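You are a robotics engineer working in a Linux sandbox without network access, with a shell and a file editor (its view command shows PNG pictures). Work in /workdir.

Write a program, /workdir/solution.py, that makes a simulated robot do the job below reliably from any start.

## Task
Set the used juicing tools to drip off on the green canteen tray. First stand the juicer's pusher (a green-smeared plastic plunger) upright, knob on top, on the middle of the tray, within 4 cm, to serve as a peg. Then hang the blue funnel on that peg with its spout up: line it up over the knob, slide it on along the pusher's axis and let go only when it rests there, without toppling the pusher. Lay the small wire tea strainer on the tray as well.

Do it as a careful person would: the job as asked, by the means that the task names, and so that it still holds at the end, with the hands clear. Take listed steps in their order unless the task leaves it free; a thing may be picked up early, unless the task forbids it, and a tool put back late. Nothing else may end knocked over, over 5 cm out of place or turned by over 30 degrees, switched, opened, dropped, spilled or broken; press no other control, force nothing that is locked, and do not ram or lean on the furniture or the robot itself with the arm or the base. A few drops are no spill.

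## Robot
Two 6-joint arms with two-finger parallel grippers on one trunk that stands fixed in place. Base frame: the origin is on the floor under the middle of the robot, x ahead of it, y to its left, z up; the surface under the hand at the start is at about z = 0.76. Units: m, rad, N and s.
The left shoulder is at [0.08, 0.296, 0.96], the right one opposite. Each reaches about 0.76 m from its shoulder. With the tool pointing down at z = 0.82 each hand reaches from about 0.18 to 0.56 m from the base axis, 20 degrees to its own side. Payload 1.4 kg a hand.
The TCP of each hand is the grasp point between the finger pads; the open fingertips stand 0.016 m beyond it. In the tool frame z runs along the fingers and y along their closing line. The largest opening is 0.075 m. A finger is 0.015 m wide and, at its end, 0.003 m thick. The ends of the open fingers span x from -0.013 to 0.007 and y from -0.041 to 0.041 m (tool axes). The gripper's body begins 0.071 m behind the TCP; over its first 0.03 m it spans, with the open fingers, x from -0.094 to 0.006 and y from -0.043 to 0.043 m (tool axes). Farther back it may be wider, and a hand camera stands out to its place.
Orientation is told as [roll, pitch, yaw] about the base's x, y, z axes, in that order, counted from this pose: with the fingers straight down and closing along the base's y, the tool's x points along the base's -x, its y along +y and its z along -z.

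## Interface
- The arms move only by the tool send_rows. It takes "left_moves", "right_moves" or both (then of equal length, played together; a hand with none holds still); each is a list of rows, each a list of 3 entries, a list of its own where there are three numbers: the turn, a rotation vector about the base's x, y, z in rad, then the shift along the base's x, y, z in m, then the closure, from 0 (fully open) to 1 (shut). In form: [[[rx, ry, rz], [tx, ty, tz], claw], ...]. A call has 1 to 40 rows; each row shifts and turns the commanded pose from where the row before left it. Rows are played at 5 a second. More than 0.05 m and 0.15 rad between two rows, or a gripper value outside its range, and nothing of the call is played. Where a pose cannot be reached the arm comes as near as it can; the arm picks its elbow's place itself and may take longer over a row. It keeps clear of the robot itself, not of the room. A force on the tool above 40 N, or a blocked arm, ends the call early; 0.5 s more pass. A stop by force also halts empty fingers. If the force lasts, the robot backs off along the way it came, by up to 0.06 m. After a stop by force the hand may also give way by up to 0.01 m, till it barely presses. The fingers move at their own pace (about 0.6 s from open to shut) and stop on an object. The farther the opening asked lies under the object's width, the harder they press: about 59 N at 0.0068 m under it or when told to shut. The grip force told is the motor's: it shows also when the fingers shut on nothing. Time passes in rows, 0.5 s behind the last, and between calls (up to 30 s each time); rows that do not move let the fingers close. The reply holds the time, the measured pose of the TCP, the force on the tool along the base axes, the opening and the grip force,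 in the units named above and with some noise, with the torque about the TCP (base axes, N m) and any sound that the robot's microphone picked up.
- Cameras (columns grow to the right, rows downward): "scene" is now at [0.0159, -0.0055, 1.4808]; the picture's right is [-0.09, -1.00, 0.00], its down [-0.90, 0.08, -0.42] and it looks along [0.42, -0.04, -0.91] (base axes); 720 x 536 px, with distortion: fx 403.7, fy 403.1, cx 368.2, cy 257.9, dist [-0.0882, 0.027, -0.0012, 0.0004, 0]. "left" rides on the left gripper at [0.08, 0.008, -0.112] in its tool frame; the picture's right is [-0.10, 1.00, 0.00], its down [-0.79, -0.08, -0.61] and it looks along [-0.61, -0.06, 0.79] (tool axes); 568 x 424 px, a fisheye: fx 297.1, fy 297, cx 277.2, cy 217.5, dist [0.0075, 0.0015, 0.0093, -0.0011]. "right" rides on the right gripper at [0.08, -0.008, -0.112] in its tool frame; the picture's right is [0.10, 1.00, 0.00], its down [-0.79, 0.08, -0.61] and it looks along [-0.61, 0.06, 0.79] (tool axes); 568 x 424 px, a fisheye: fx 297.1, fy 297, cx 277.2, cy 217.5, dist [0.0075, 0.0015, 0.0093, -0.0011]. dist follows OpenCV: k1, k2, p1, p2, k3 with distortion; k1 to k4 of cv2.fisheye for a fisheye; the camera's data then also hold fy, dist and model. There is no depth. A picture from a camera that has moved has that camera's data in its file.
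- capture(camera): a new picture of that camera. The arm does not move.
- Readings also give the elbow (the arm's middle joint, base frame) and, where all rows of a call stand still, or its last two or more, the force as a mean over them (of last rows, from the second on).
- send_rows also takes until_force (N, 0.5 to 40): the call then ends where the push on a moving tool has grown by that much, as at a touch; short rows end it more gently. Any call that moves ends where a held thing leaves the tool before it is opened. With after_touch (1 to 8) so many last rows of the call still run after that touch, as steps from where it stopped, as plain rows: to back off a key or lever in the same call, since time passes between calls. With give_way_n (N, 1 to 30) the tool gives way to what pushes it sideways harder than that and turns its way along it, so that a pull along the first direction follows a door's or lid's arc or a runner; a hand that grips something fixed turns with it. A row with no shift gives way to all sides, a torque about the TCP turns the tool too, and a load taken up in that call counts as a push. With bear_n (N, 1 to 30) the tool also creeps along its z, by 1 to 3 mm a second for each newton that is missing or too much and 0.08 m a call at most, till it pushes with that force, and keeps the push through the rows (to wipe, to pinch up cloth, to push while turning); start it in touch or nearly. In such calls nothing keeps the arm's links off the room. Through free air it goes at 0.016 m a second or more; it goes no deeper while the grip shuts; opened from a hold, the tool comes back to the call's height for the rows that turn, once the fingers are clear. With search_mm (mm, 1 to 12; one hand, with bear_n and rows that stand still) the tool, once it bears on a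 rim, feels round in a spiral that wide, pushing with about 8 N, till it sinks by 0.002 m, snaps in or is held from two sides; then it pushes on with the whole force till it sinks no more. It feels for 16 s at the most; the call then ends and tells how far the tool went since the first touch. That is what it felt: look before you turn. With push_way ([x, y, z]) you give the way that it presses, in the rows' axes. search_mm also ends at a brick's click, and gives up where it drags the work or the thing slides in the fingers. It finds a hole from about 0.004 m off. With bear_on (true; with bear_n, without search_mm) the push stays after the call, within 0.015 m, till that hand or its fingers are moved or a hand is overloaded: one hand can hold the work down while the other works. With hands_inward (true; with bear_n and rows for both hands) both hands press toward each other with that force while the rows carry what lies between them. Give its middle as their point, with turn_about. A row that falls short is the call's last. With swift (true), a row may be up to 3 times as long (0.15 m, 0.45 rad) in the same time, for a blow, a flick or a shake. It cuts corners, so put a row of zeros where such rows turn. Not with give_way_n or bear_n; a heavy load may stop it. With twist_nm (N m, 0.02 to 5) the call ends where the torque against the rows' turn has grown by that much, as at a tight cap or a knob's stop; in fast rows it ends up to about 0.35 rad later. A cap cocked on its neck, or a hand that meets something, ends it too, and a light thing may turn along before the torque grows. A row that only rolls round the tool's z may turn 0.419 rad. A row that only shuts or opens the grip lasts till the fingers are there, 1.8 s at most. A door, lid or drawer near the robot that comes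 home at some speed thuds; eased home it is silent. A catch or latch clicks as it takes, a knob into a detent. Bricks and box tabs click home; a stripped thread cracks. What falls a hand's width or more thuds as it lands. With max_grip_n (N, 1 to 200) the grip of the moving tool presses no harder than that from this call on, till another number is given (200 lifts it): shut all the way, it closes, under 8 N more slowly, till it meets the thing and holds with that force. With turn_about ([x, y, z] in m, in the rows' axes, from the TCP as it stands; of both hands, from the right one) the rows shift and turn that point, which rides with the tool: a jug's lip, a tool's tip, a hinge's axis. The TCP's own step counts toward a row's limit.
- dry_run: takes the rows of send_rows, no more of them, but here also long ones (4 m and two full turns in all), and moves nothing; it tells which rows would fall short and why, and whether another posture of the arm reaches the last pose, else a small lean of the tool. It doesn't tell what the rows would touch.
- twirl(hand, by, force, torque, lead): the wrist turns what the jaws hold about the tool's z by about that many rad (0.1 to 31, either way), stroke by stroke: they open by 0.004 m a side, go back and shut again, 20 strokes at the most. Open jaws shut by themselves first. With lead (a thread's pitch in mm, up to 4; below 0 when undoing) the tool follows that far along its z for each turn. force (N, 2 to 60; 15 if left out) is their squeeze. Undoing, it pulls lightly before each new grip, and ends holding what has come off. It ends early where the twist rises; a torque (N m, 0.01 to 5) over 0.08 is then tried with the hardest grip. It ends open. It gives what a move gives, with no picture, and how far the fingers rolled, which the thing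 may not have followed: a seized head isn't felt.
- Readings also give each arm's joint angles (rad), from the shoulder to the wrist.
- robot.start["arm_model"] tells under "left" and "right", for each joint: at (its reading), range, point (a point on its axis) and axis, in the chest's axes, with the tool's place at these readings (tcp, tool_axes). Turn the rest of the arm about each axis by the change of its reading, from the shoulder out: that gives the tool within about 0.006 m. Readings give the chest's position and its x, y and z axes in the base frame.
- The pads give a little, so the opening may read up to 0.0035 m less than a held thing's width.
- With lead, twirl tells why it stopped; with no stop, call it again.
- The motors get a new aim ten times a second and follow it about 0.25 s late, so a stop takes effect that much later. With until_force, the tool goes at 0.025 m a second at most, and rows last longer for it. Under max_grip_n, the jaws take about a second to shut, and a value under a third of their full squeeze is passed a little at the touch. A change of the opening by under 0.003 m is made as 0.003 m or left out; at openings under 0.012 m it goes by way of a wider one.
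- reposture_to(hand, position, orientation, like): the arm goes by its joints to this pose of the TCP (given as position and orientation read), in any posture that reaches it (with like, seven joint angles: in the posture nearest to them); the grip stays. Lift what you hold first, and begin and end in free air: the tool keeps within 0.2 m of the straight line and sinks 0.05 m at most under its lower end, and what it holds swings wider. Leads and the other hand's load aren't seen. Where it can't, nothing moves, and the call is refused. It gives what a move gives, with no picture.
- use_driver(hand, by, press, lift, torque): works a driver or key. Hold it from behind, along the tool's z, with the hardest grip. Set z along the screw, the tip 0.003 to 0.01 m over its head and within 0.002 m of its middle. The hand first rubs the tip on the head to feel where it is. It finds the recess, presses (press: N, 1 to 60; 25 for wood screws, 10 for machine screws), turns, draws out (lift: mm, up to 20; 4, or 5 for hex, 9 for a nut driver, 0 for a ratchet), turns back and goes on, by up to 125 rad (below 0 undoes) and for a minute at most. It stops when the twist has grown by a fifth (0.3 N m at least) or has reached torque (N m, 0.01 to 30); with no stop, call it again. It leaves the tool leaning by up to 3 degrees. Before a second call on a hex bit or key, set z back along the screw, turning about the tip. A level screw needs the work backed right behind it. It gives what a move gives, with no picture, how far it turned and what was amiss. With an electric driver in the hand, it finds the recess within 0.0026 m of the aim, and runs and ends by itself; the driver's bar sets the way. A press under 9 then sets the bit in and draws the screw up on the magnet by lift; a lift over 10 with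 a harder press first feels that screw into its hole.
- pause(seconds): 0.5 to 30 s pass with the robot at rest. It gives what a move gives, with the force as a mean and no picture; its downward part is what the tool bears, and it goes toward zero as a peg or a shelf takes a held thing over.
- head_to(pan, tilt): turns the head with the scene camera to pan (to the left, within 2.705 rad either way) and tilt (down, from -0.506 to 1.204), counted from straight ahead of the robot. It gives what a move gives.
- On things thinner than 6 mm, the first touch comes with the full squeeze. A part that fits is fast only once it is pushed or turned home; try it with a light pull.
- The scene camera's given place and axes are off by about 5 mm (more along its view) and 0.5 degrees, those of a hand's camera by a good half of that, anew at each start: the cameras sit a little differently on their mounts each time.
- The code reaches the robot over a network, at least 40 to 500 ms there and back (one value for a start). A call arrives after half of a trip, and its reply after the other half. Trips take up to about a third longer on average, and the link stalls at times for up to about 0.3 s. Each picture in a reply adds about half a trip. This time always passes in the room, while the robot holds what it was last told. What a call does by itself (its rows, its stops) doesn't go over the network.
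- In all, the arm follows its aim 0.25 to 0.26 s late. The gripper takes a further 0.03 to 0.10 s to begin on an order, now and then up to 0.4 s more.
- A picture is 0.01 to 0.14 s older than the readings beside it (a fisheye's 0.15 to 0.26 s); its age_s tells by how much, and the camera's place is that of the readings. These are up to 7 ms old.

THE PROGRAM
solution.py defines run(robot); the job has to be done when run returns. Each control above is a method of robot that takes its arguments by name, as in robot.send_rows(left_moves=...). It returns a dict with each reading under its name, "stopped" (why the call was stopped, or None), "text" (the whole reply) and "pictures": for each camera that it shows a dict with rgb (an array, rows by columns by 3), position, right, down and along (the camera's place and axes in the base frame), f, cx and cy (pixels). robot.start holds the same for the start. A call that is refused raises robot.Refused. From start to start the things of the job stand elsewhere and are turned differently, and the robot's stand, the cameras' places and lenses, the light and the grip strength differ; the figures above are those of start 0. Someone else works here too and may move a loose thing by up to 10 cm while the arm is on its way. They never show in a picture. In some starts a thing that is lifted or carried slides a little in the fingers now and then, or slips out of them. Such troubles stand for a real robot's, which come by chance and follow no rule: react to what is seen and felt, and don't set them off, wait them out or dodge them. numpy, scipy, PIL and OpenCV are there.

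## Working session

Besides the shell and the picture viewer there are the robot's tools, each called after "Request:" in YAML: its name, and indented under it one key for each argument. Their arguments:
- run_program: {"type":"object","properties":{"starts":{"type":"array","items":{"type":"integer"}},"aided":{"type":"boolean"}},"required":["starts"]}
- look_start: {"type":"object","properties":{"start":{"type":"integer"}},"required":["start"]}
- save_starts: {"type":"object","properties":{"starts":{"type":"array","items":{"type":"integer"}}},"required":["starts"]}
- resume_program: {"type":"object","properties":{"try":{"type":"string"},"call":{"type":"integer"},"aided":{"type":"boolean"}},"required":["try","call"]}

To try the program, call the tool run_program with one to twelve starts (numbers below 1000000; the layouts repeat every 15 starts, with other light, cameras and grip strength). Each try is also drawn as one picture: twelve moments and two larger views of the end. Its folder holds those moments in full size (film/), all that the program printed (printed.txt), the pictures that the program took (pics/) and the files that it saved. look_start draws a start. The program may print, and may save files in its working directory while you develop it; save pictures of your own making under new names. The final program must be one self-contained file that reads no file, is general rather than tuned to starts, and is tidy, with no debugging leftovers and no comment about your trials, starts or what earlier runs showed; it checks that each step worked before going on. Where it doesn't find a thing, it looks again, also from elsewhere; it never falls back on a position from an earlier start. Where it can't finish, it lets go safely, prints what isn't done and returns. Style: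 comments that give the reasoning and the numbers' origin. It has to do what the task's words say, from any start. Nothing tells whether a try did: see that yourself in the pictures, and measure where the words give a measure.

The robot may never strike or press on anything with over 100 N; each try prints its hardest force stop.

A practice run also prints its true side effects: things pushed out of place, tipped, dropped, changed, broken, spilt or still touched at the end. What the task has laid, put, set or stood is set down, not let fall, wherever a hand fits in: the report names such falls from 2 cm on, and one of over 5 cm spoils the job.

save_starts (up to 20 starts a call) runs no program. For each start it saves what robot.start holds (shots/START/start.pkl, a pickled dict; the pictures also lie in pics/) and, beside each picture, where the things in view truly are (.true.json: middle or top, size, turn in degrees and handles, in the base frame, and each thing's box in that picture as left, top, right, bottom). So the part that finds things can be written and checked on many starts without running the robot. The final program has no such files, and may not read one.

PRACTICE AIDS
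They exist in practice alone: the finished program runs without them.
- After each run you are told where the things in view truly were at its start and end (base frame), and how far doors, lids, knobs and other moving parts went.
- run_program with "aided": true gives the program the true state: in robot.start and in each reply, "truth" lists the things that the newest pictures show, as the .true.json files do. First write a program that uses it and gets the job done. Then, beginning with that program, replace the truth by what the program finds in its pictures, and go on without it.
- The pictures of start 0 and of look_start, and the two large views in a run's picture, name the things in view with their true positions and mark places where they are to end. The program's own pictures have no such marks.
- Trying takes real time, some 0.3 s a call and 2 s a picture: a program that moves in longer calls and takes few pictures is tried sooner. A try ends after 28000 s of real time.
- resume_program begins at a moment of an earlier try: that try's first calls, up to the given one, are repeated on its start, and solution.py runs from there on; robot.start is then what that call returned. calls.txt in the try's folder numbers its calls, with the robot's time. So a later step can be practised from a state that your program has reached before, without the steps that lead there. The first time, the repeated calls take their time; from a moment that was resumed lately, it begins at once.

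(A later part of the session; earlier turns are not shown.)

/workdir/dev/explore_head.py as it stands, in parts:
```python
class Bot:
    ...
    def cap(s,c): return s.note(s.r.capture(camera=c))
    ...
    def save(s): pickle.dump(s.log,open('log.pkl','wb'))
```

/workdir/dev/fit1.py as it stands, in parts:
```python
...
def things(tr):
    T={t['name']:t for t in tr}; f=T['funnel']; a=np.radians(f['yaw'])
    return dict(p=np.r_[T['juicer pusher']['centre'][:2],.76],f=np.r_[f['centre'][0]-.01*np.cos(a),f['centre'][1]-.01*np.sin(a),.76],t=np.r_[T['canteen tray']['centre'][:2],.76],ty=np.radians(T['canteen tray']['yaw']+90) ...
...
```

View /workdir/dev/m.png

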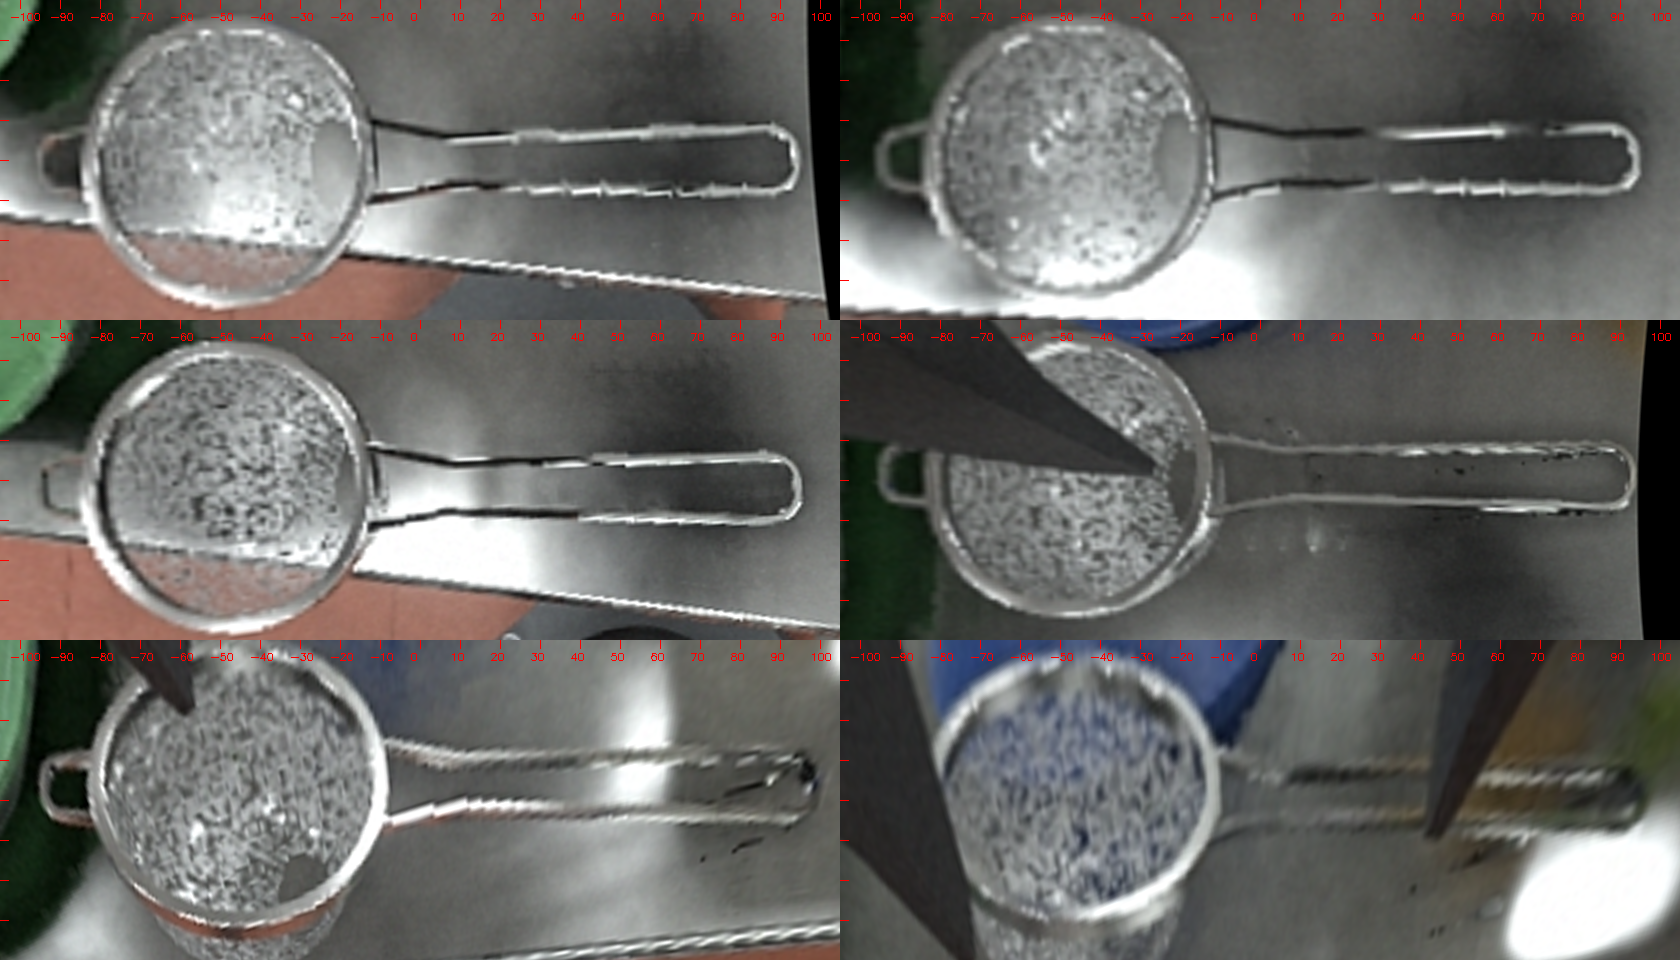

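```bash
cd /workdir; mkdir -p src; cat > src/a_geometry.py <<'E'
"""Set the juicing tools to drip off: pusher on the tray, funnel on the pusher, strainer beside."""
import cv2
import numpy as np
from numpy.linalg import inv, norm
from scipy.spatial import cKDTree
from scipy.spatial.transform import Rotation

COUNTER_Z = 0.76        # height of the counter, as given
FLOOR_Z = 0.764         # the tray's floor is 4 mm thick
FULL_OPENING = 0.075
UP = np.array([0.0, 0.0, 1.0])
DEG = np.pi / 180


class Setback(Exception):
    """A step did not work out: the program looks at the counter anew and goes on from there."""


# ---------------------------------------------------------------------------------------------
# Poses are 4 x 4 matrices in the base frame; a step is a shift and a rotation vector (6 numbers)

def turn(vector):
    return cv2.Rodrigues(np.asarray(vector, float))[0]


def frame(position=(0, 0, 0), axes=np.eye(3)):
    pose = np.eye(4)
    pose[:3, :3], pose[:3, 3] = axes, position
    return pose


def placed(pose, points):
    return np.asarray(points) @ pose[:3, :3].T + pose[:3, 3]


def stepped(pose, step):
    return frame(pose[:3, 3] + step[:3], turn(step[3:]) @ pose[:3, :3])


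def shifted(pose, shift):
    return frame(pose[:3, 3] + shift, pose[:3, :3])


def step_between(a, b):
    turned = Rotation.from_matrix(b[:3, :3] @ a[:3, :3].T).as_rotvec()
    return np.r_[b[:3, 3] - a[:3, 3], turned]


def line_between(a, b, pace):
    """Poses from just after a up to b, at most pace (m) and 4 * pace (rad) apart."""
    step = step_between(a, b)
    count = int(max(norm(step[:3]), norm(step[3:]) / 4) / pace) + 1
    return [stepped(a, step * (i + 1) / count) for i in range(count)]


def tilt_of(pose):
    return np.arccos(np.clip(pose[2, 2], -1, 1))


def tool_axes(heading, lean):
    """Fingers down, then swung out by lean towards heading; they close along a level line."""
    return turn(heading * UP) @ turn([0, -lean, 0]) @ np.diag([-1.0, 1.0, -1.0])


def sampled(corners, spacing):
    """Points along a polyline, with its direction at each."""
    corners = np.asarray(corners, float)
    lengths = norm(np.diff(corners, axis=0), axis=1)
    marks = np.r_[0, np.cumsum(lengths)]
    count = max(1, round(marks[-1] / spacing))
    along = (np.arange(count) + 0.5) * marks[-1] / count
    leg = np.searchsorted(marks, along) - 1
    ways = (corners[leg + 1] - corners[leg]) / lengths[leg, None]
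    return corners[leg] + ways * (along - marks[leg])[:, None], ways


def ring(radius, z, count=48):
    angles = np.linspace(0, 2 * np.pi, count + 1)
    return np.c_[radius * np.cos(angles), radius * np.sin(angles), np.full(count + 1, z)]


def grid(*axes):
    return np.stack(np.meshgrid(*axes, indexing="ij"), -1).reshape(-1, len(axes))


E
cat > src/b_things.py <<'E'
# ---------------------------------------------------------------------------------------------
# The things.  Their measures come from outlines fitted to close views of them.

class Thing:
    """A rigid shape with a pose.  At rest its z is upright and its origin on the counter."""
    tint = None         # direction in Lab colour in which it differs from all around it, if any
    wire = 0.0          # half the width of its lines; 0 where the contour is a plain edge

    def __init__(self, pose=None):
        self.pose = np.eye(4) if pose is None else pose

    @property
    def position(self):
        return self.pose[:3, 3]

    def cloud(self):
        return placed(self.pose, self.skin)


class Turned(Thing):
    """A solid of revolution, given by its profile: (radius, height) from the foot up."""

    def __init__(self, pose=None):
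        super().__init__(pose)
        self.skin = np.concatenate([ring(r, z, 4 + int(600 * r))
                                    for r, z in [*sampled(self.profile, 0.01)[0], *self.profile]])

    def radius_at(self, height):
        r, z = self.profile.T
        return np.interp(height, z + 1e-9 * np.arange(len(z)), r, left=0, right=0)

    def contour(self, eye, spacing):
        """Visible points where the surface turns away from the eye, and tangents (own frame).

        The tangents run counter-clockwise round the shape as the eye sees it.
        """
        r, z = self.profile.T
        rise, run = np.diff(z), np.diff(r)
        distance, bearing = np.hypot(*eye[:2]), np.arctan2(eye[1], eye[0])
        # Band i faces the eye where swing[i] * cos(angle from the bearing) + level[i] > 0.
        swing, level = rise * distance, -run * (eye[2] - z[:-1]) - rise * r[:-1]
        parts = []
        for i in range(len(rise)):
            if abs(level[i]) < abs(swing[i]):
                points, ways = sampled(self.profile[i:i + 2], spacing)
                for side in (1, -1):
                    angle = bearing + side * np.arccos(-level[i] / swing[i])
                    plane = np.array([[np.cos(angle), np.sin(angle), 0], UP])
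                    parts.append((points @ plane, side * ways @ plane))
            if i > 0 and run[i - 1] * rise[i] > rise[i - 1] * run[i]:       # a convex edge
                points, ways = sampled(ring(r[i], z[i]), spacing)
                cosine = np.cos(np.arctan2(points[:, 1], points[:, 0]) - bearing)
                below, above = (swing[k] * cosine + level[k] > 0 for k in (i - 1, i))
                ways = ways * np.where(above, 1, -1)[:, None]
                parts.append((points[below != above], ways[below != above]))
        points, ways = map(np.concatenate, zip(*parts))
        sight = (eye - points) / norm(eye - points, axis=1)[:, None]
        ahead = points[:, None] + sight[:, None] * np.arange(0.003, 0.13, 0.003)[:, None]
        hidden = (norm(ahead[..., :2], axis=2) < self.radius_at(ahead[..., 2]) - 3e-4).any(1)
        return points[~hidden], ways[~hidden]


class Pusher(Turned):
    name = "pusher"
    # Tapered body, flange, the knob's stem and its cap.
    profile = np.array([(0, 0), (22, 0), (23, 1.5), (25.5, 108.5), (35, 108.5), (35, 116.5),
                        (13.7, 121.5), (13.7, 136.6), (16.2, 142), (16.2, 144.5), (13.6, 146),
                        (0, 146)]) / 1000
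    middle = np.array([0, 0, 0.085])
    size = 0.028        # half the width of its patch of colour

    @staticmethod
    def likeness(view):
        return view.colour(55, 105, 0.12)


class Funnel(Turned):
    name = "funnel"
    # Rim, cone and spout.
    profile = np.array([(0, 0), (57.5, 0), (57.5, 5), (8.4, 71.4), (5.8, 125), (0, 125)]) / 1000
    middle = np.array([0, 0, 0.025])
    size = 0.055
    tint = np.float32([0, 0.3, -0.95])

    @staticmethod
    def likeness(view):
        return view.colour(200, 245, 0.3)


class Strainer(Thing):
    """The origin is under the bowl and the handle slopes down along x to the counter."""
    name = "strainer"
    middle = np.array([0, 0, 0.03])
    size = 0.034
    wire = 0.0012
    plane = frame([0, 0, 0.0346], turn([0, 13.5 * DEG, 0]))     # of the rim and the handle
    handle = np.array([(35, 10, 0), (55, 6, 0), (135, 8, 0), (140, 4, 0), (140, -4, 0),
                       (135, -8, 0), (55, -6, 0), (35, -10, 0)]) / 1000
    hook = np.array([(-36, 7, 0), (-46, 5, 0), (-46, -5, 0), (-36, -7, 0)]) / 1000

    def __init__(self, pose=None):
        super().__init__(pose)
        bowl = [ring(0.034 * np.cos(a), -0.034 * np.sin(a), 12) for a in (0.4, 0.8, 1.2, 1.5)]
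        self.skin = np.r_[self.contour(None, 0.01)[0], placed(self.plane, np.concatenate(bowl))]

    def contour(self, eye, spacing):
        lines = [sampled(line, spacing) for line in (ring(0.0338, 0), self.handle, self.hook)]
        points, ways = map(np.concatenate, zip(*lines))
        return placed(self.plane, points), ways @ self.plane[:3, :3].T

    @staticmethod
    def likeness(view):
        """The mesh glitters: its brightness changes from pixel to pixel in every direction."""
        weakest = np.sqrt(np.maximum(cv2.cornerMinEigenVal(view.lab[..., 0].copy(), 5, 3), 0))
        return weakest / (weakest + 0.5) * (view.hsv[..., 1] < 0.3)


class Tray(Thing):
    """The origin is under its middle and its long sides run along y."""
    name = "tray"
    tint = np.float32([0, -0.8, 0.6])
    half = np.array([0.16, 0.215])          # half the outer measures
    half_floor = np.array([0.13, 0.185])    # ... and those of the flat floor

    def __init__(self, pose=None):
        super().__init__(pose)
        arc = ring(0.052, 0.0193, 40)
        corners = [arc[10 * i:10 * i + 11] + np.r_[(self.half - 0.052) * signs, 0]
                   for i, signs in enumerate([(1, 1), (-1, 1), (-1, -1), (1, -1)])]
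        self.rim = np.concatenate(corners + [corners[0][:1]])
        self.skin = sampled(self.rim + 0.003 * UP, 0.01)[0]

    def contour(self, eye, spacing):
        return sampled(self.rim, 2 * spacing)

    def margin(self, points):
        """How far the points lie inside the flat floor (the least; below 0 if outside)."""
        return (self.half_floor - np.abs(placed(inv(self.pose), points)[..., :2])).min((-1, -2))

    @staticmethod
    def likeness(view):
        return view.colour(103, 160, 0.2)


class Fingers(Thing):
    """The edges of the fingers that the hand's own camera sees, in the tool frame."""
    back = np.array([(8.4, 1.7, 10.7), (8.3, 6.5, -15.3), (8.8, 21.2, -52)]) / 1000
    pad = np.array([(-2.8, -0.3, 13.6), (-16.4, -0.2, -1), (-42.5, 1.1, -33)]) / 1000

    def __init__(self, pose, opening):
        super().__init__(pose)
        self.edges = [[(edge + [0, opening / 2, 0]) * [1, side, 1]
                       for edge in (self.back, self.pad)] for side in (1, -1)]

    def contour(self, eye, spacing):
        lines = [sampled(edge, spacing) for finger in self.edges for edge in finger]
        return tuple(map(np.concatenate, zip(*lines)))


E
cat > src/c_seeing.py <<'E'
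# ---------------------------------------------------------------------------------------------
# Seeing: the contours of the shapes are fitted to the edges in the pictures

class View:
    """One picture, with the camera's pose as far as it is known."""

    def __init__(self, picture, correction=np.eye(4)):
        axes = np.array([picture["right"], picture["down"], picture["along"]], float).T
        self.stated = frame(picture["position"], Rotation.from_matrix(axes).as_matrix())
        self.pose = self.stated @ correction
        self.lens = np.array([[picture["f"], 0, picture["cx"]],
                              [0, picture["fy"], picture["cy"]], [0, 0, 1]], float)
        self.dist = np.array(picture["dist"], float)
        self.fisheye = picture["model"] == "fisheye"
        # Steel and robot are grey, so the nearly grey pixels give the camera's colour cast.
        rgb = picture["rgb"].astype(np.float32) / 255
        top, low = rgb.max(2), rgb.min(2)
        grey = rgb[(low > 0.75 * top) & (top > 0.15) & (top < 0.9)]
        if len(grey):
            rgb = np.clip(rgb / np.median(grey / grey.mean(1, keepdims=True), axis=0), 0, 1)
        rgb = cv2.GaussianBlur(rgb, (0, 0), 0.6)
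        self.hsv = cv2.cvtColor(rgb, cv2.COLOR_RGB2HSV)
        # Lightness counts less than colour: reflections change it most.
        self.lab = cv2.cvtColor(rgb, cv2.COLOR_RGB2Lab) * np.float32([0.6, 1, 1])
        self.usable = cv2.erode((top > 0).astype(np.uint8), np.ones((5, 5)), borderValue=0)

    @property
    def position(self):
        return self.pose[:3, 3]

    def colour(self, low_hue, high_hue, saturation):
        h, s, v = cv2.split(self.hsv)
        return np.float32((h > low_hue) & (h < high_hue) & (s > saturation) & (v > 0.12))

    def project(self, points):
        x, y, z = np.moveaxis((points - self.position) @ self.pose[:3, :3], -1, 0)
        k = self.dist
        if self.fisheye:
            radius = np.hypot(x, y) + 1e-12
            angle = np.arctan2(radius, z)
            scale = angle * np.polyval([*k[::-1], 1], np.minimum(angle, 1.4) ** 2) / radius
            u, v = x * scale, y * scale
        else:
            x, y = x / np.maximum(z, 1e-3), y / np.maximum(z, 1e-3)
            square = x * x + y * y
            scale = np.polyval([k[4], k[1], k[0], 1], np.minimum(square, 2))
            u = x * scale + 2 * k[2] * x * y + k[3] * (square + 2 * x * x)
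            v = y * scale + 2 * k[3] * x * y + k[2] * (square + 2 * y * y)
        return np.stack([u, v], -1) * self.lens[[0, 1], [0, 1]] + self.lens[:2, 2]

    def rays(self, pixels):
        undistort = cv2.fisheye.undistortPoints if self.fisheye else cv2.undistortPoints
        flat = undistort(np.reshape(pixels, (-1, 1, 2)).astype(float), self.lens, self.dist)
        rays = np.c_[flat[:, 0], np.ones(len(flat))] @ self.pose[:3, :3].T
        return rays / norm(rays, axis=1)[:, None]

    def at_height(self, pixels, z):
        rays = self.rays(pixels)
        return self.position + rays * ((z - self.position[2]) / rays[:, 2:])

    def mask_fingers(self, fingers):
        """Leave out what the fingers hide, with a margin of 4 pixels."""
        for edges in fingers.edges:
            corners = self.project(placed(fingers.pose, np.concatenate(edges)))
            hull = cv2.convexHull(corners.round().astype(np.int32))
            cv2.fillConvexPoly(self.usable, hull, 0)
            cv2.polylines(self.usable, [hull], True, 0, 8)

    def outline(self, thing):
        """The thing's contour in view: points (own frame), pixels, outward normals (picture)."""
        metres_per_pixel = norm(thing.position - self.position) / self.lens[0, 0]
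        eye = placed(inv(thing.pose), self.position)
        points, ways = thing.contour(eye, np.clip(2.5 * metres_per_pixel, 0.002, 0.004))
        pixels = self.project(placed(thing.pose, points))
        ways = self.project(placed(thing.pose, points + 1e-4 * ways)) - pixels
        normals = np.c_[-ways[:, 1], ways[:, 0]] / (norm(ways, axis=1)[:, None] + 1e-12)
        seen = read(self.usable, pixels[None], cv2.BORDER_CONSTANT)[0] > 0
        return points[seen], pixels[seen], normals[seen]

    def contrast(self, thing, pixels, normals):
        """How strongly the picture shows a contour of the thing across the normals there."""
        def fall(inner, outer):
            change = (read(self.lab, pixels + inner * normals)
                      - read(self.lab, pixels + outer * normals))
            return norm(change, axis=-1) if thing.tint is None else change @ thing.tint

        if thing.wire:      # a wire is brighter or darker than both its sides
            half = max(1.5, 1 + thing.wire * self.lens[0, 0] / norm(thing.position - self.position))
            return np.maximum(fall(0, -half) + fall(0, half) - fall(-half, half), 0) / 2
        return np.maximum(fall(-0.6, 0.6), 0)

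    def find_edges(self, thing, reach):
        """For each contour point the best edge within reach (pixels), and a weight for it."""
        points, pixels, normals = self.outline(thing)
        if len(points) == 0:
            return points, pixels, normals, np.zeros(0)
        offsets = np.arange(-reach - 0.5, reach + 0.6, 0.5)
        across = pixels + offsets[:, None, None] * normals
        along = normals[:, ::-1] * [1, -1]
        strength = np.mean([self.contrast(thing, across + k * along, normals)
                            for k in (-1.5, 0, 1.5)], axis=0)
        before, here, after = strength[:-2], strength[1:-1], strength[2:]
        weight = here / (here + 3) * ((here > before) & (here >= after))
        best = (weight * np.exp(-0.7 * (offsets[1:-1, None] / reach) ** 2)).argmax(0)
        pick = best, np.arange(len(points))
        summit = 0.25 * (before - after) / np.minimum(before - 2 * here + after, -1e-6)
        offset = offsets[best + 1] + np.clip(summit[pick], -0.25, 0.25)
        return points, pixels + offset[:, None] * normals, normals, weight[pick]

    def best_shift(self, things, span):
        """The shift (pixels, up to span) that lays the things' contours best on the picture."""
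        steps = np.arange(-span, span + 1, 1.5)
        shifts = grid(steps, steps)
        score, count = np.zeros(len(shifts)), 1e-6
        for thing in things:
            _, pixels, normals = self.outline(thing)
            if len(pixels):
                moved = pixels + shifts[:, None]
                # An edge that crosses the contour is no evidence for it.
                strength = np.maximum(self.contrast(thing, moved, normals)
                                      - self.contrast(Thing(), moved, normals[:, ::-1] * [1, -1]), 0)
                score += (strength / (strength + 2)).sum(1)
                count += len(pixels)
        return shifts[score.argmax()], score.max() / count

    def support(self, thing):
        """The share of the contour in view that lies on an edge."""
        points, edges, normals, weight = self.find_edges(thing, 3)
        miss = ((self.project(placed(thing.pose, points)) - edges) * normals).sum(1)
        return np.sum((np.abs(miss) < 1.1) & (weight > 0.25)) / max(len(points), 40)

    def fill(self, thing):
        """How much more of the thing's look there is just inside its contour than outside."""
        _, pixels, normals = self.outline(thing)
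        if len(pixels) == 0:
            return 0.0
        inside, outside = read(thing.likeness(self), np.array([pixels - 3 * normals,
                                                               pixels + 4 * normals])).mean(1)
        return inside - outside


def read(image, pixels, border=cv2.BORDER_REPLICATE):
    return cv2.remap(image, pixels.astype(np.float32), None, cv2.INTER_LINEAR, borderMode=border)


def slack(shift, height, tilt, spin):
    """How far a pose may be off: level, in height (m), in tilt and round the vertical (deg)."""
    return np.maximum([shift, shift, height, tilt * DEG, tilt * DEG, spin * DEG], 1e-5)


def align(pairs, free, reaches=(7, 5, 3, 3, 2)):
    """Correct the poses of the views and things in free (each with its slack) by least squares,
    so that for every (view, thing) of pairs the contour lies on the edges."""
    column = {body: slice(6 * i, 6 * i + 6) for i, body in enumerate(free)}
    expected = {body: body.pose for body in free}
    stiffness = np.concatenate(list(free.values())) ** -2.0
    for reach in reaches:
        matches = [(view, thing, *view.find_edges(thing, reach)) for view, thing in pairs]
        for _ in range(3):
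            normal = np.diag(stiffness)
            pull = stiffness * np.concatenate([step_between(b.pose, expected[b]) for b in free])
            for view, thing, points, edges, normals, weight in matches:
                world = placed(thing.pose, points)
                probes = view.project(world + 1e-5 * np.eye(4, 3)[:, None])
                across = ((probes - edges) * normals).sum(2)
                miss, slope = across[3], (across[:3] - across[3]).T / 1e-5
                jacobian = np.zeros((len(points), len(pull)))
                for body, sign in ((thing, 1), (view, -1)):
                    if body in free:
                        moment = np.cross(world - body.position, slope)
                        jacobian[:, column[body]] = sign * np.c_[slope, moment]
                # Edges far from the contour belong to something else (Cauchy weights).
                trust = weight ** 2 / (1 + (3 * miss / reach) ** 2)
                normal += jacobian.T @ (jacobian * trust[:, None])
                pull -= jacobian.T @ (trust * miss)
            change = np.linalg.solve(normal, pull)
            for body in free:
                body.pose = stepped(body.pose, change[column[body]])


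def slide_onto_edges(view, thing, span):
    """Shift the thing level to where its contour fits the picture best; returns how well."""
    shift, score = view.best_shift([thing], span)
    middle = placed(thing.pose, thing.middle)
    thing.pose = shifted(thing.pose, view.at_height(view.project(middle) + shift, middle[2])[0]
                         - middle)
    return score


def aim_at_edges(view, things, span):
    """Turn the camera's pose so that the contours of the things fit the picture best."""
    shift, _ = view.best_shift(things, span)
    middle = np.median(np.concatenate([view.outline(t)[1] for t in things] + [view.lens[None, :2, 2]]), axis=0)
    view.pose = stepped(view.pose, np.r_[0, 0, 0, np.cross(*view.rays([middle + shift, middle]))])


def largest_patch(mask):
    """The pixels of the largest connected patch of a mask, small gaps closed."""
    mask = cv2.morphologyEx(mask.astype(np.uint8), cv2.MORPH_OPEN, np.ones((3, 3)))
    mask = cv2.morphologyEx(mask, cv2.MORPH_CLOSE, np.ones((5, 5)))
    count, labels, stats, _ = cv2.connectedComponentsWithStats(mask)
    if count < 2:
        return np.zeros((0, 2))
    return np.argwhere(labels == 1 + stats[1:, cv2.CC_STAT_AREA].argmax())[:, ::-1]


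def find_tray(view):
    pixels = largest_patch(Tray.likeness(view))
    if len(pixels) < 3000:      # the tray covers some 25000 pixels of the head camera's picture
        return None
    points = view.at_height(pixels, COUNTER_Z + 0.02)
    middle, sides, angle = cv2.minAreaRect(points[:, :2].astype(np.float32))
    heading = ((angle + 90 * (sides[0] > sides[1]) + 90) % 180 - 90) * DEG
    tray = Tray(frame([*middle, COUNTER_Z], turn(heading * UP)))
    align([(view, tray)], {tray: slack(0.05, 0, 0, 10)}, (30, 20, 12, 7, 4, 3))
    return tray


def candidates(view, kind, count):
    """Places on the counter, within the arms' reach, that look most like this kind of thing."""
    cell, origin = 0.004, np.array([0.14, -0.45])
    cells = np.stack(np.meshgrid(np.arange(180), np.arange(270), indexing="ij"), -1) * cell + origin
    points = np.dstack([cells, np.full(cells.shape[:2], COUNTER_Z + kind.middle[2])])
    plan = read(kind.likeness(view), view.project(points), cv2.BORDER_CONSTANT)
    blob = (cv2.GaussianBlur(plan, (0, 0), 0.6 * kind.size / cell)
            - cv2.GaussianBlur(plan, (0, 0), 1.4 * kind.size / cell))
    peaks = np.argwhere((blob == cv2.dilate(blob, np.ones((9, 9)))) & (blob > 0.03))
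    peaks = peaks[np.argsort(-blob[tuple(peaks.T)])[:count]]
    return points[tuple(peaks.T)]


E
cat > dev/t1.py <<'E'
import pickle,json,glob,sys,time
for f in 'a_geometry b_things c_seeing'.split(): exec(open(f'src/{f}.py').read())
def truthposes(tr):
    out={}
    for t in tr:
        n=t['name']; a=t.get('yaw',0)*DEG; e=np.array([np.cos(a),np.sin(a),0])
        if n=='juicer pusher': out['pusher']=frame([*t['centre'][:2],t['foot_top_z'][0]])
        if n=='funnel': out['funnel']=frame(np.r_[t['centre'][:2],t['foot_top_z'][0]]-.01*e)
        if n=='tea strainer': out['strainer']=frame(np.r_[t['centre'][:2],t['foot_top_z'][0]]+.046*e,turn((a+np.pi)*UP))
        if n=='canteen tray': out['tray']=frame([*t['centre'][:2],.76],turn(((a+np.pi)%np.pi-np.pi/2)*UP))
    return out
if __name__=='__main__':
  for i in sorted(int(p.split('/')[1]) for p in glob.glob('shots/*')):
    s=pickle.load(open(f'shots/{i}/start.pkl','rb')); T=truthposes(json.load(open(f'shots/{i}/pics/000_scene.true.json'))['things'])
    t0=time.time(); v=View(s['pictures']['scene']); tray=find_tray(v); line=f"{i} tray {(step_between(T['tray'],tray.pose)[[0,1,5]]*[1e3,1e3,57]).round(0)} {v.support(tray):.2f}"
    for kind in(Pusher,Funnel,Strainer):
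        res=[]
        for k,p in enumerate(candidates(v,kind,8)):
            th=[kind(frame(p-kind.middle,turn(a*UP))) for a in (np.arange(0,360,10)*DEG if kind is Strainer else [0])]
            sc=[slide_onto_edges(v,t,6 if kind is Strainer else 15) for t in th]; t=th[int(np.argmax(sc))]
            align([(v,t)],{t:slack(.02,0,0,8 if kind is Strainer else 0)},(4,3,2))
            d=step_between(T[kind.name],t.pose) if kind.name in T else np.full(6,9.)
            res.append((norm(d[:2])<.02,v.best_shift([t],0)[1],v.support(t),v.fill(t),k,d[5]/DEG))
        g=[r for r in res if r[0]]; b=sorted([r for r in res if not r[0]],key=lambda r:-r[1]-r[3])
        f=lambda r:f'{r[1]:.2f}/{r[2]:.2f}/{r[3]:.2f}'
        line+=f" | {kind.name[0]} "+(f(g[0])+f'#{g[0][4]}'+(f' {g[0][5]:.0f}d' if kind is Strainer else '') if g else 'MISS')+' x '+(f(b[0]) if b else '-')
    print(line,f'{time.time()-t0:.1f}s')
E
python3 dev/t1.py
```

```text
0 tray [-3. -7.  0.] 0.49 | p 0.57/0.85/0.56#2 x 0.27/0.44/0.31 | f 0.70/0.93/0.88#0 x 0.27/0.36/0.33 | s 0.11/0.33/0.06#3 -54d x 0.10/0.27/0.13 1.1s
1 tray [-0. -1.  0.] 0.84 | p 0.67/0.96/0.70#1 x 0.32/0.51/0.31 | f 0.73/0.95/0.95#0 x 0.35/0.46/0.49 | s 0.16/0.47/-0.03#2 4d x 0.10/0.22/0.14 1.0s
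2 tray [10. -6. -0.] 0.52 | p 0.71/1.00/0.80#0 x 0.29/0.51/0.24 | f 0.72/0.96/0.89#0 x 0.25/0.21/0.39 | s MISS x 0.06/0.31/0.25 1.0s
3 tray [-2.  1.  1.] 0.46 | p 0.68/0.95/0.76#1 x 0.32/0.48/0.23 | f 0.64/0.98/0.96#0 x 0.26/0.42/0.24 | s 0.14/0.36/0.04#2 34d x 0.12/0.36/0.15 1.0s
4 tray [10. -6. -0.] 0.73 | p 0.74/0.97/0.69#2 x 0.28/0.47/0.29 | f 0.53/0.78/0.79#0 x 0.24/0.34/0.32 | s 0.10/0.45/0.04#6 -1d x 0.10/0.35/0.15 1.1s
5 tray [ 3. -0.  0.] 0.48 | p 0.70/0.96/0.68#0 x 0.28/0.44/0.24 | f 0.70/0.92/0.93#0 x 0.33/0.38/0.47 | s 0.25/0.73/0.03#2 1d x 0.13/0.47/0.17 1.0s
6 tray [6. 4. 0.] 0.82 | p 0.71/0.94/0.73#0 x 0.37/0.62/0.26 | f 0.73/0.97/0.88#0 x 0.35/0.36/0.49 | s MISS x 0.21/0.44/0.18 1.1s
7 tray [-2.  1. -0.] 0.81 | p 0.62/0.82/0.64#1 x 0.25/0.70/0.36 | f 0.70/0.92/0.86#0 x 0.31/0.37/0.42 | s 0.23/0.66/0.02#3 1d x 0.15/0.44/0.10 1.1s
8 tray [10.  1. -0.] 0.89 | p 0.71/0.97/0.75#1 x 0.30/0.57/0.24 | f 0.68/0.91/0.88#0 x 0.30/0.36/0.46 | s 0.19/0.53/0.01#3 0d x 0.07/0.28/0.25 1.1s
9 tray [ 2. -3.  0.] 0.90 | p 0.57/0.76/0.40#1 x 0.37/0.57/0.20 | f 0.71/0.93/0.90#0 x 0.24/0.29/0.34 | s MISS x 0.09/0.37/0.19 1.1s
10 tray [-5.  8.  0.] 0.74 | p 0.70/0.99/0.67#1 x 0.30/0.50/0.30 | f 0.71/0.97/0.95#0 x 0.27/0.32/0.35 | s 0.26/0.66/-0.00#2 0d x 0.10/0.22/0.14 1.0s
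11 tray [-6.  3.  0.] 0.87 | p 0.70/0.99/0.82#2 x 0.31/0.53/0.28 | f 0.63/0.93/0.93#0 x 0.30/0.34/0.50 | s 0.26/0.66/0.03#2 0d x 0.13/0.25/0.18 1.1s
12 tray [ 2.  8. -0.] 0.59 | p 0.68/0.94/0.71#0 x 0.36/0.43/0.16 | f 0.74/0.97/0.94#0 x 0.35/0.37/0.55 | s 0.25/0.78/0.02#1 -1d x 0.11/0.35/0.13 1.0s
13 tray [  1. -13.   0.] 0.46 | p 0.65/0.99/0.76#2 x 0.32/0.59/0.31 | f 0.58/0.84/0.85#0 x 0.25/0.46/0.33 | s MISS x 0.08/0.31/0.20 1.0s
14 tray [-18.   4.  -0.] 0.93 | p 0.70/0.99/0.81#0 x 0.24/0.43/0.29 | f 0.65/0.86/0.92#0 x 0.34/0.40/0.45 | s 0.29/0.76/0.08#5 -1d x 0.08/0.22/0.24 1.1s
```

```bash
cd /workdir; cat > dev/t2.py <<'E'
exec(open('dev/t1.py').read().split("if __name__")[0])
from PIL import Image
rows=[]
for i in [0,2,3,6,9,13,8,4]:
    s=pickle.load(open(f'shots/{i}/start.pkl','rb')); T=truthposes(json.load(open(f'shots/{i}/pics/000_scene.true.json'))['things'])
    v=View(s['pictures']['scene']); st=Strainer(T['strainer']); u=v.project(placed(st.pose,[.046,0,.02]))
    L=v.lab[...,0].copy(); e=np.abs(L-cv2.medianBlur(L,5))
    def cr(im): return cv2.resize(cv2.getRectSubPix(im,(140,70),tuple(map(float,u))),None,fx=3,fy=3,interpolation=cv2.INTER_CUBIC)
    g=lambda x:np.dstack([np.clip(x*255,0,255).astype(np.uint8)]*3)
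    a=cr(s['pictures']['scene']['rgb']); b=a.copy()
    for p in (v.outline(st)[1]-u+[69.5,34.5]+.5)*3: b[int(p[1]),int(p[0])]=(255,0,0)
    rows.append(np.hstack([a,b,cr(g(Strainer.likeness(v))),cr(g(e/(e+1)))]))
Image.fromarray(np.vstack(rows)).save('dev/m.png')
E
python3 dev/t2.py
```

```text
(no output)
```

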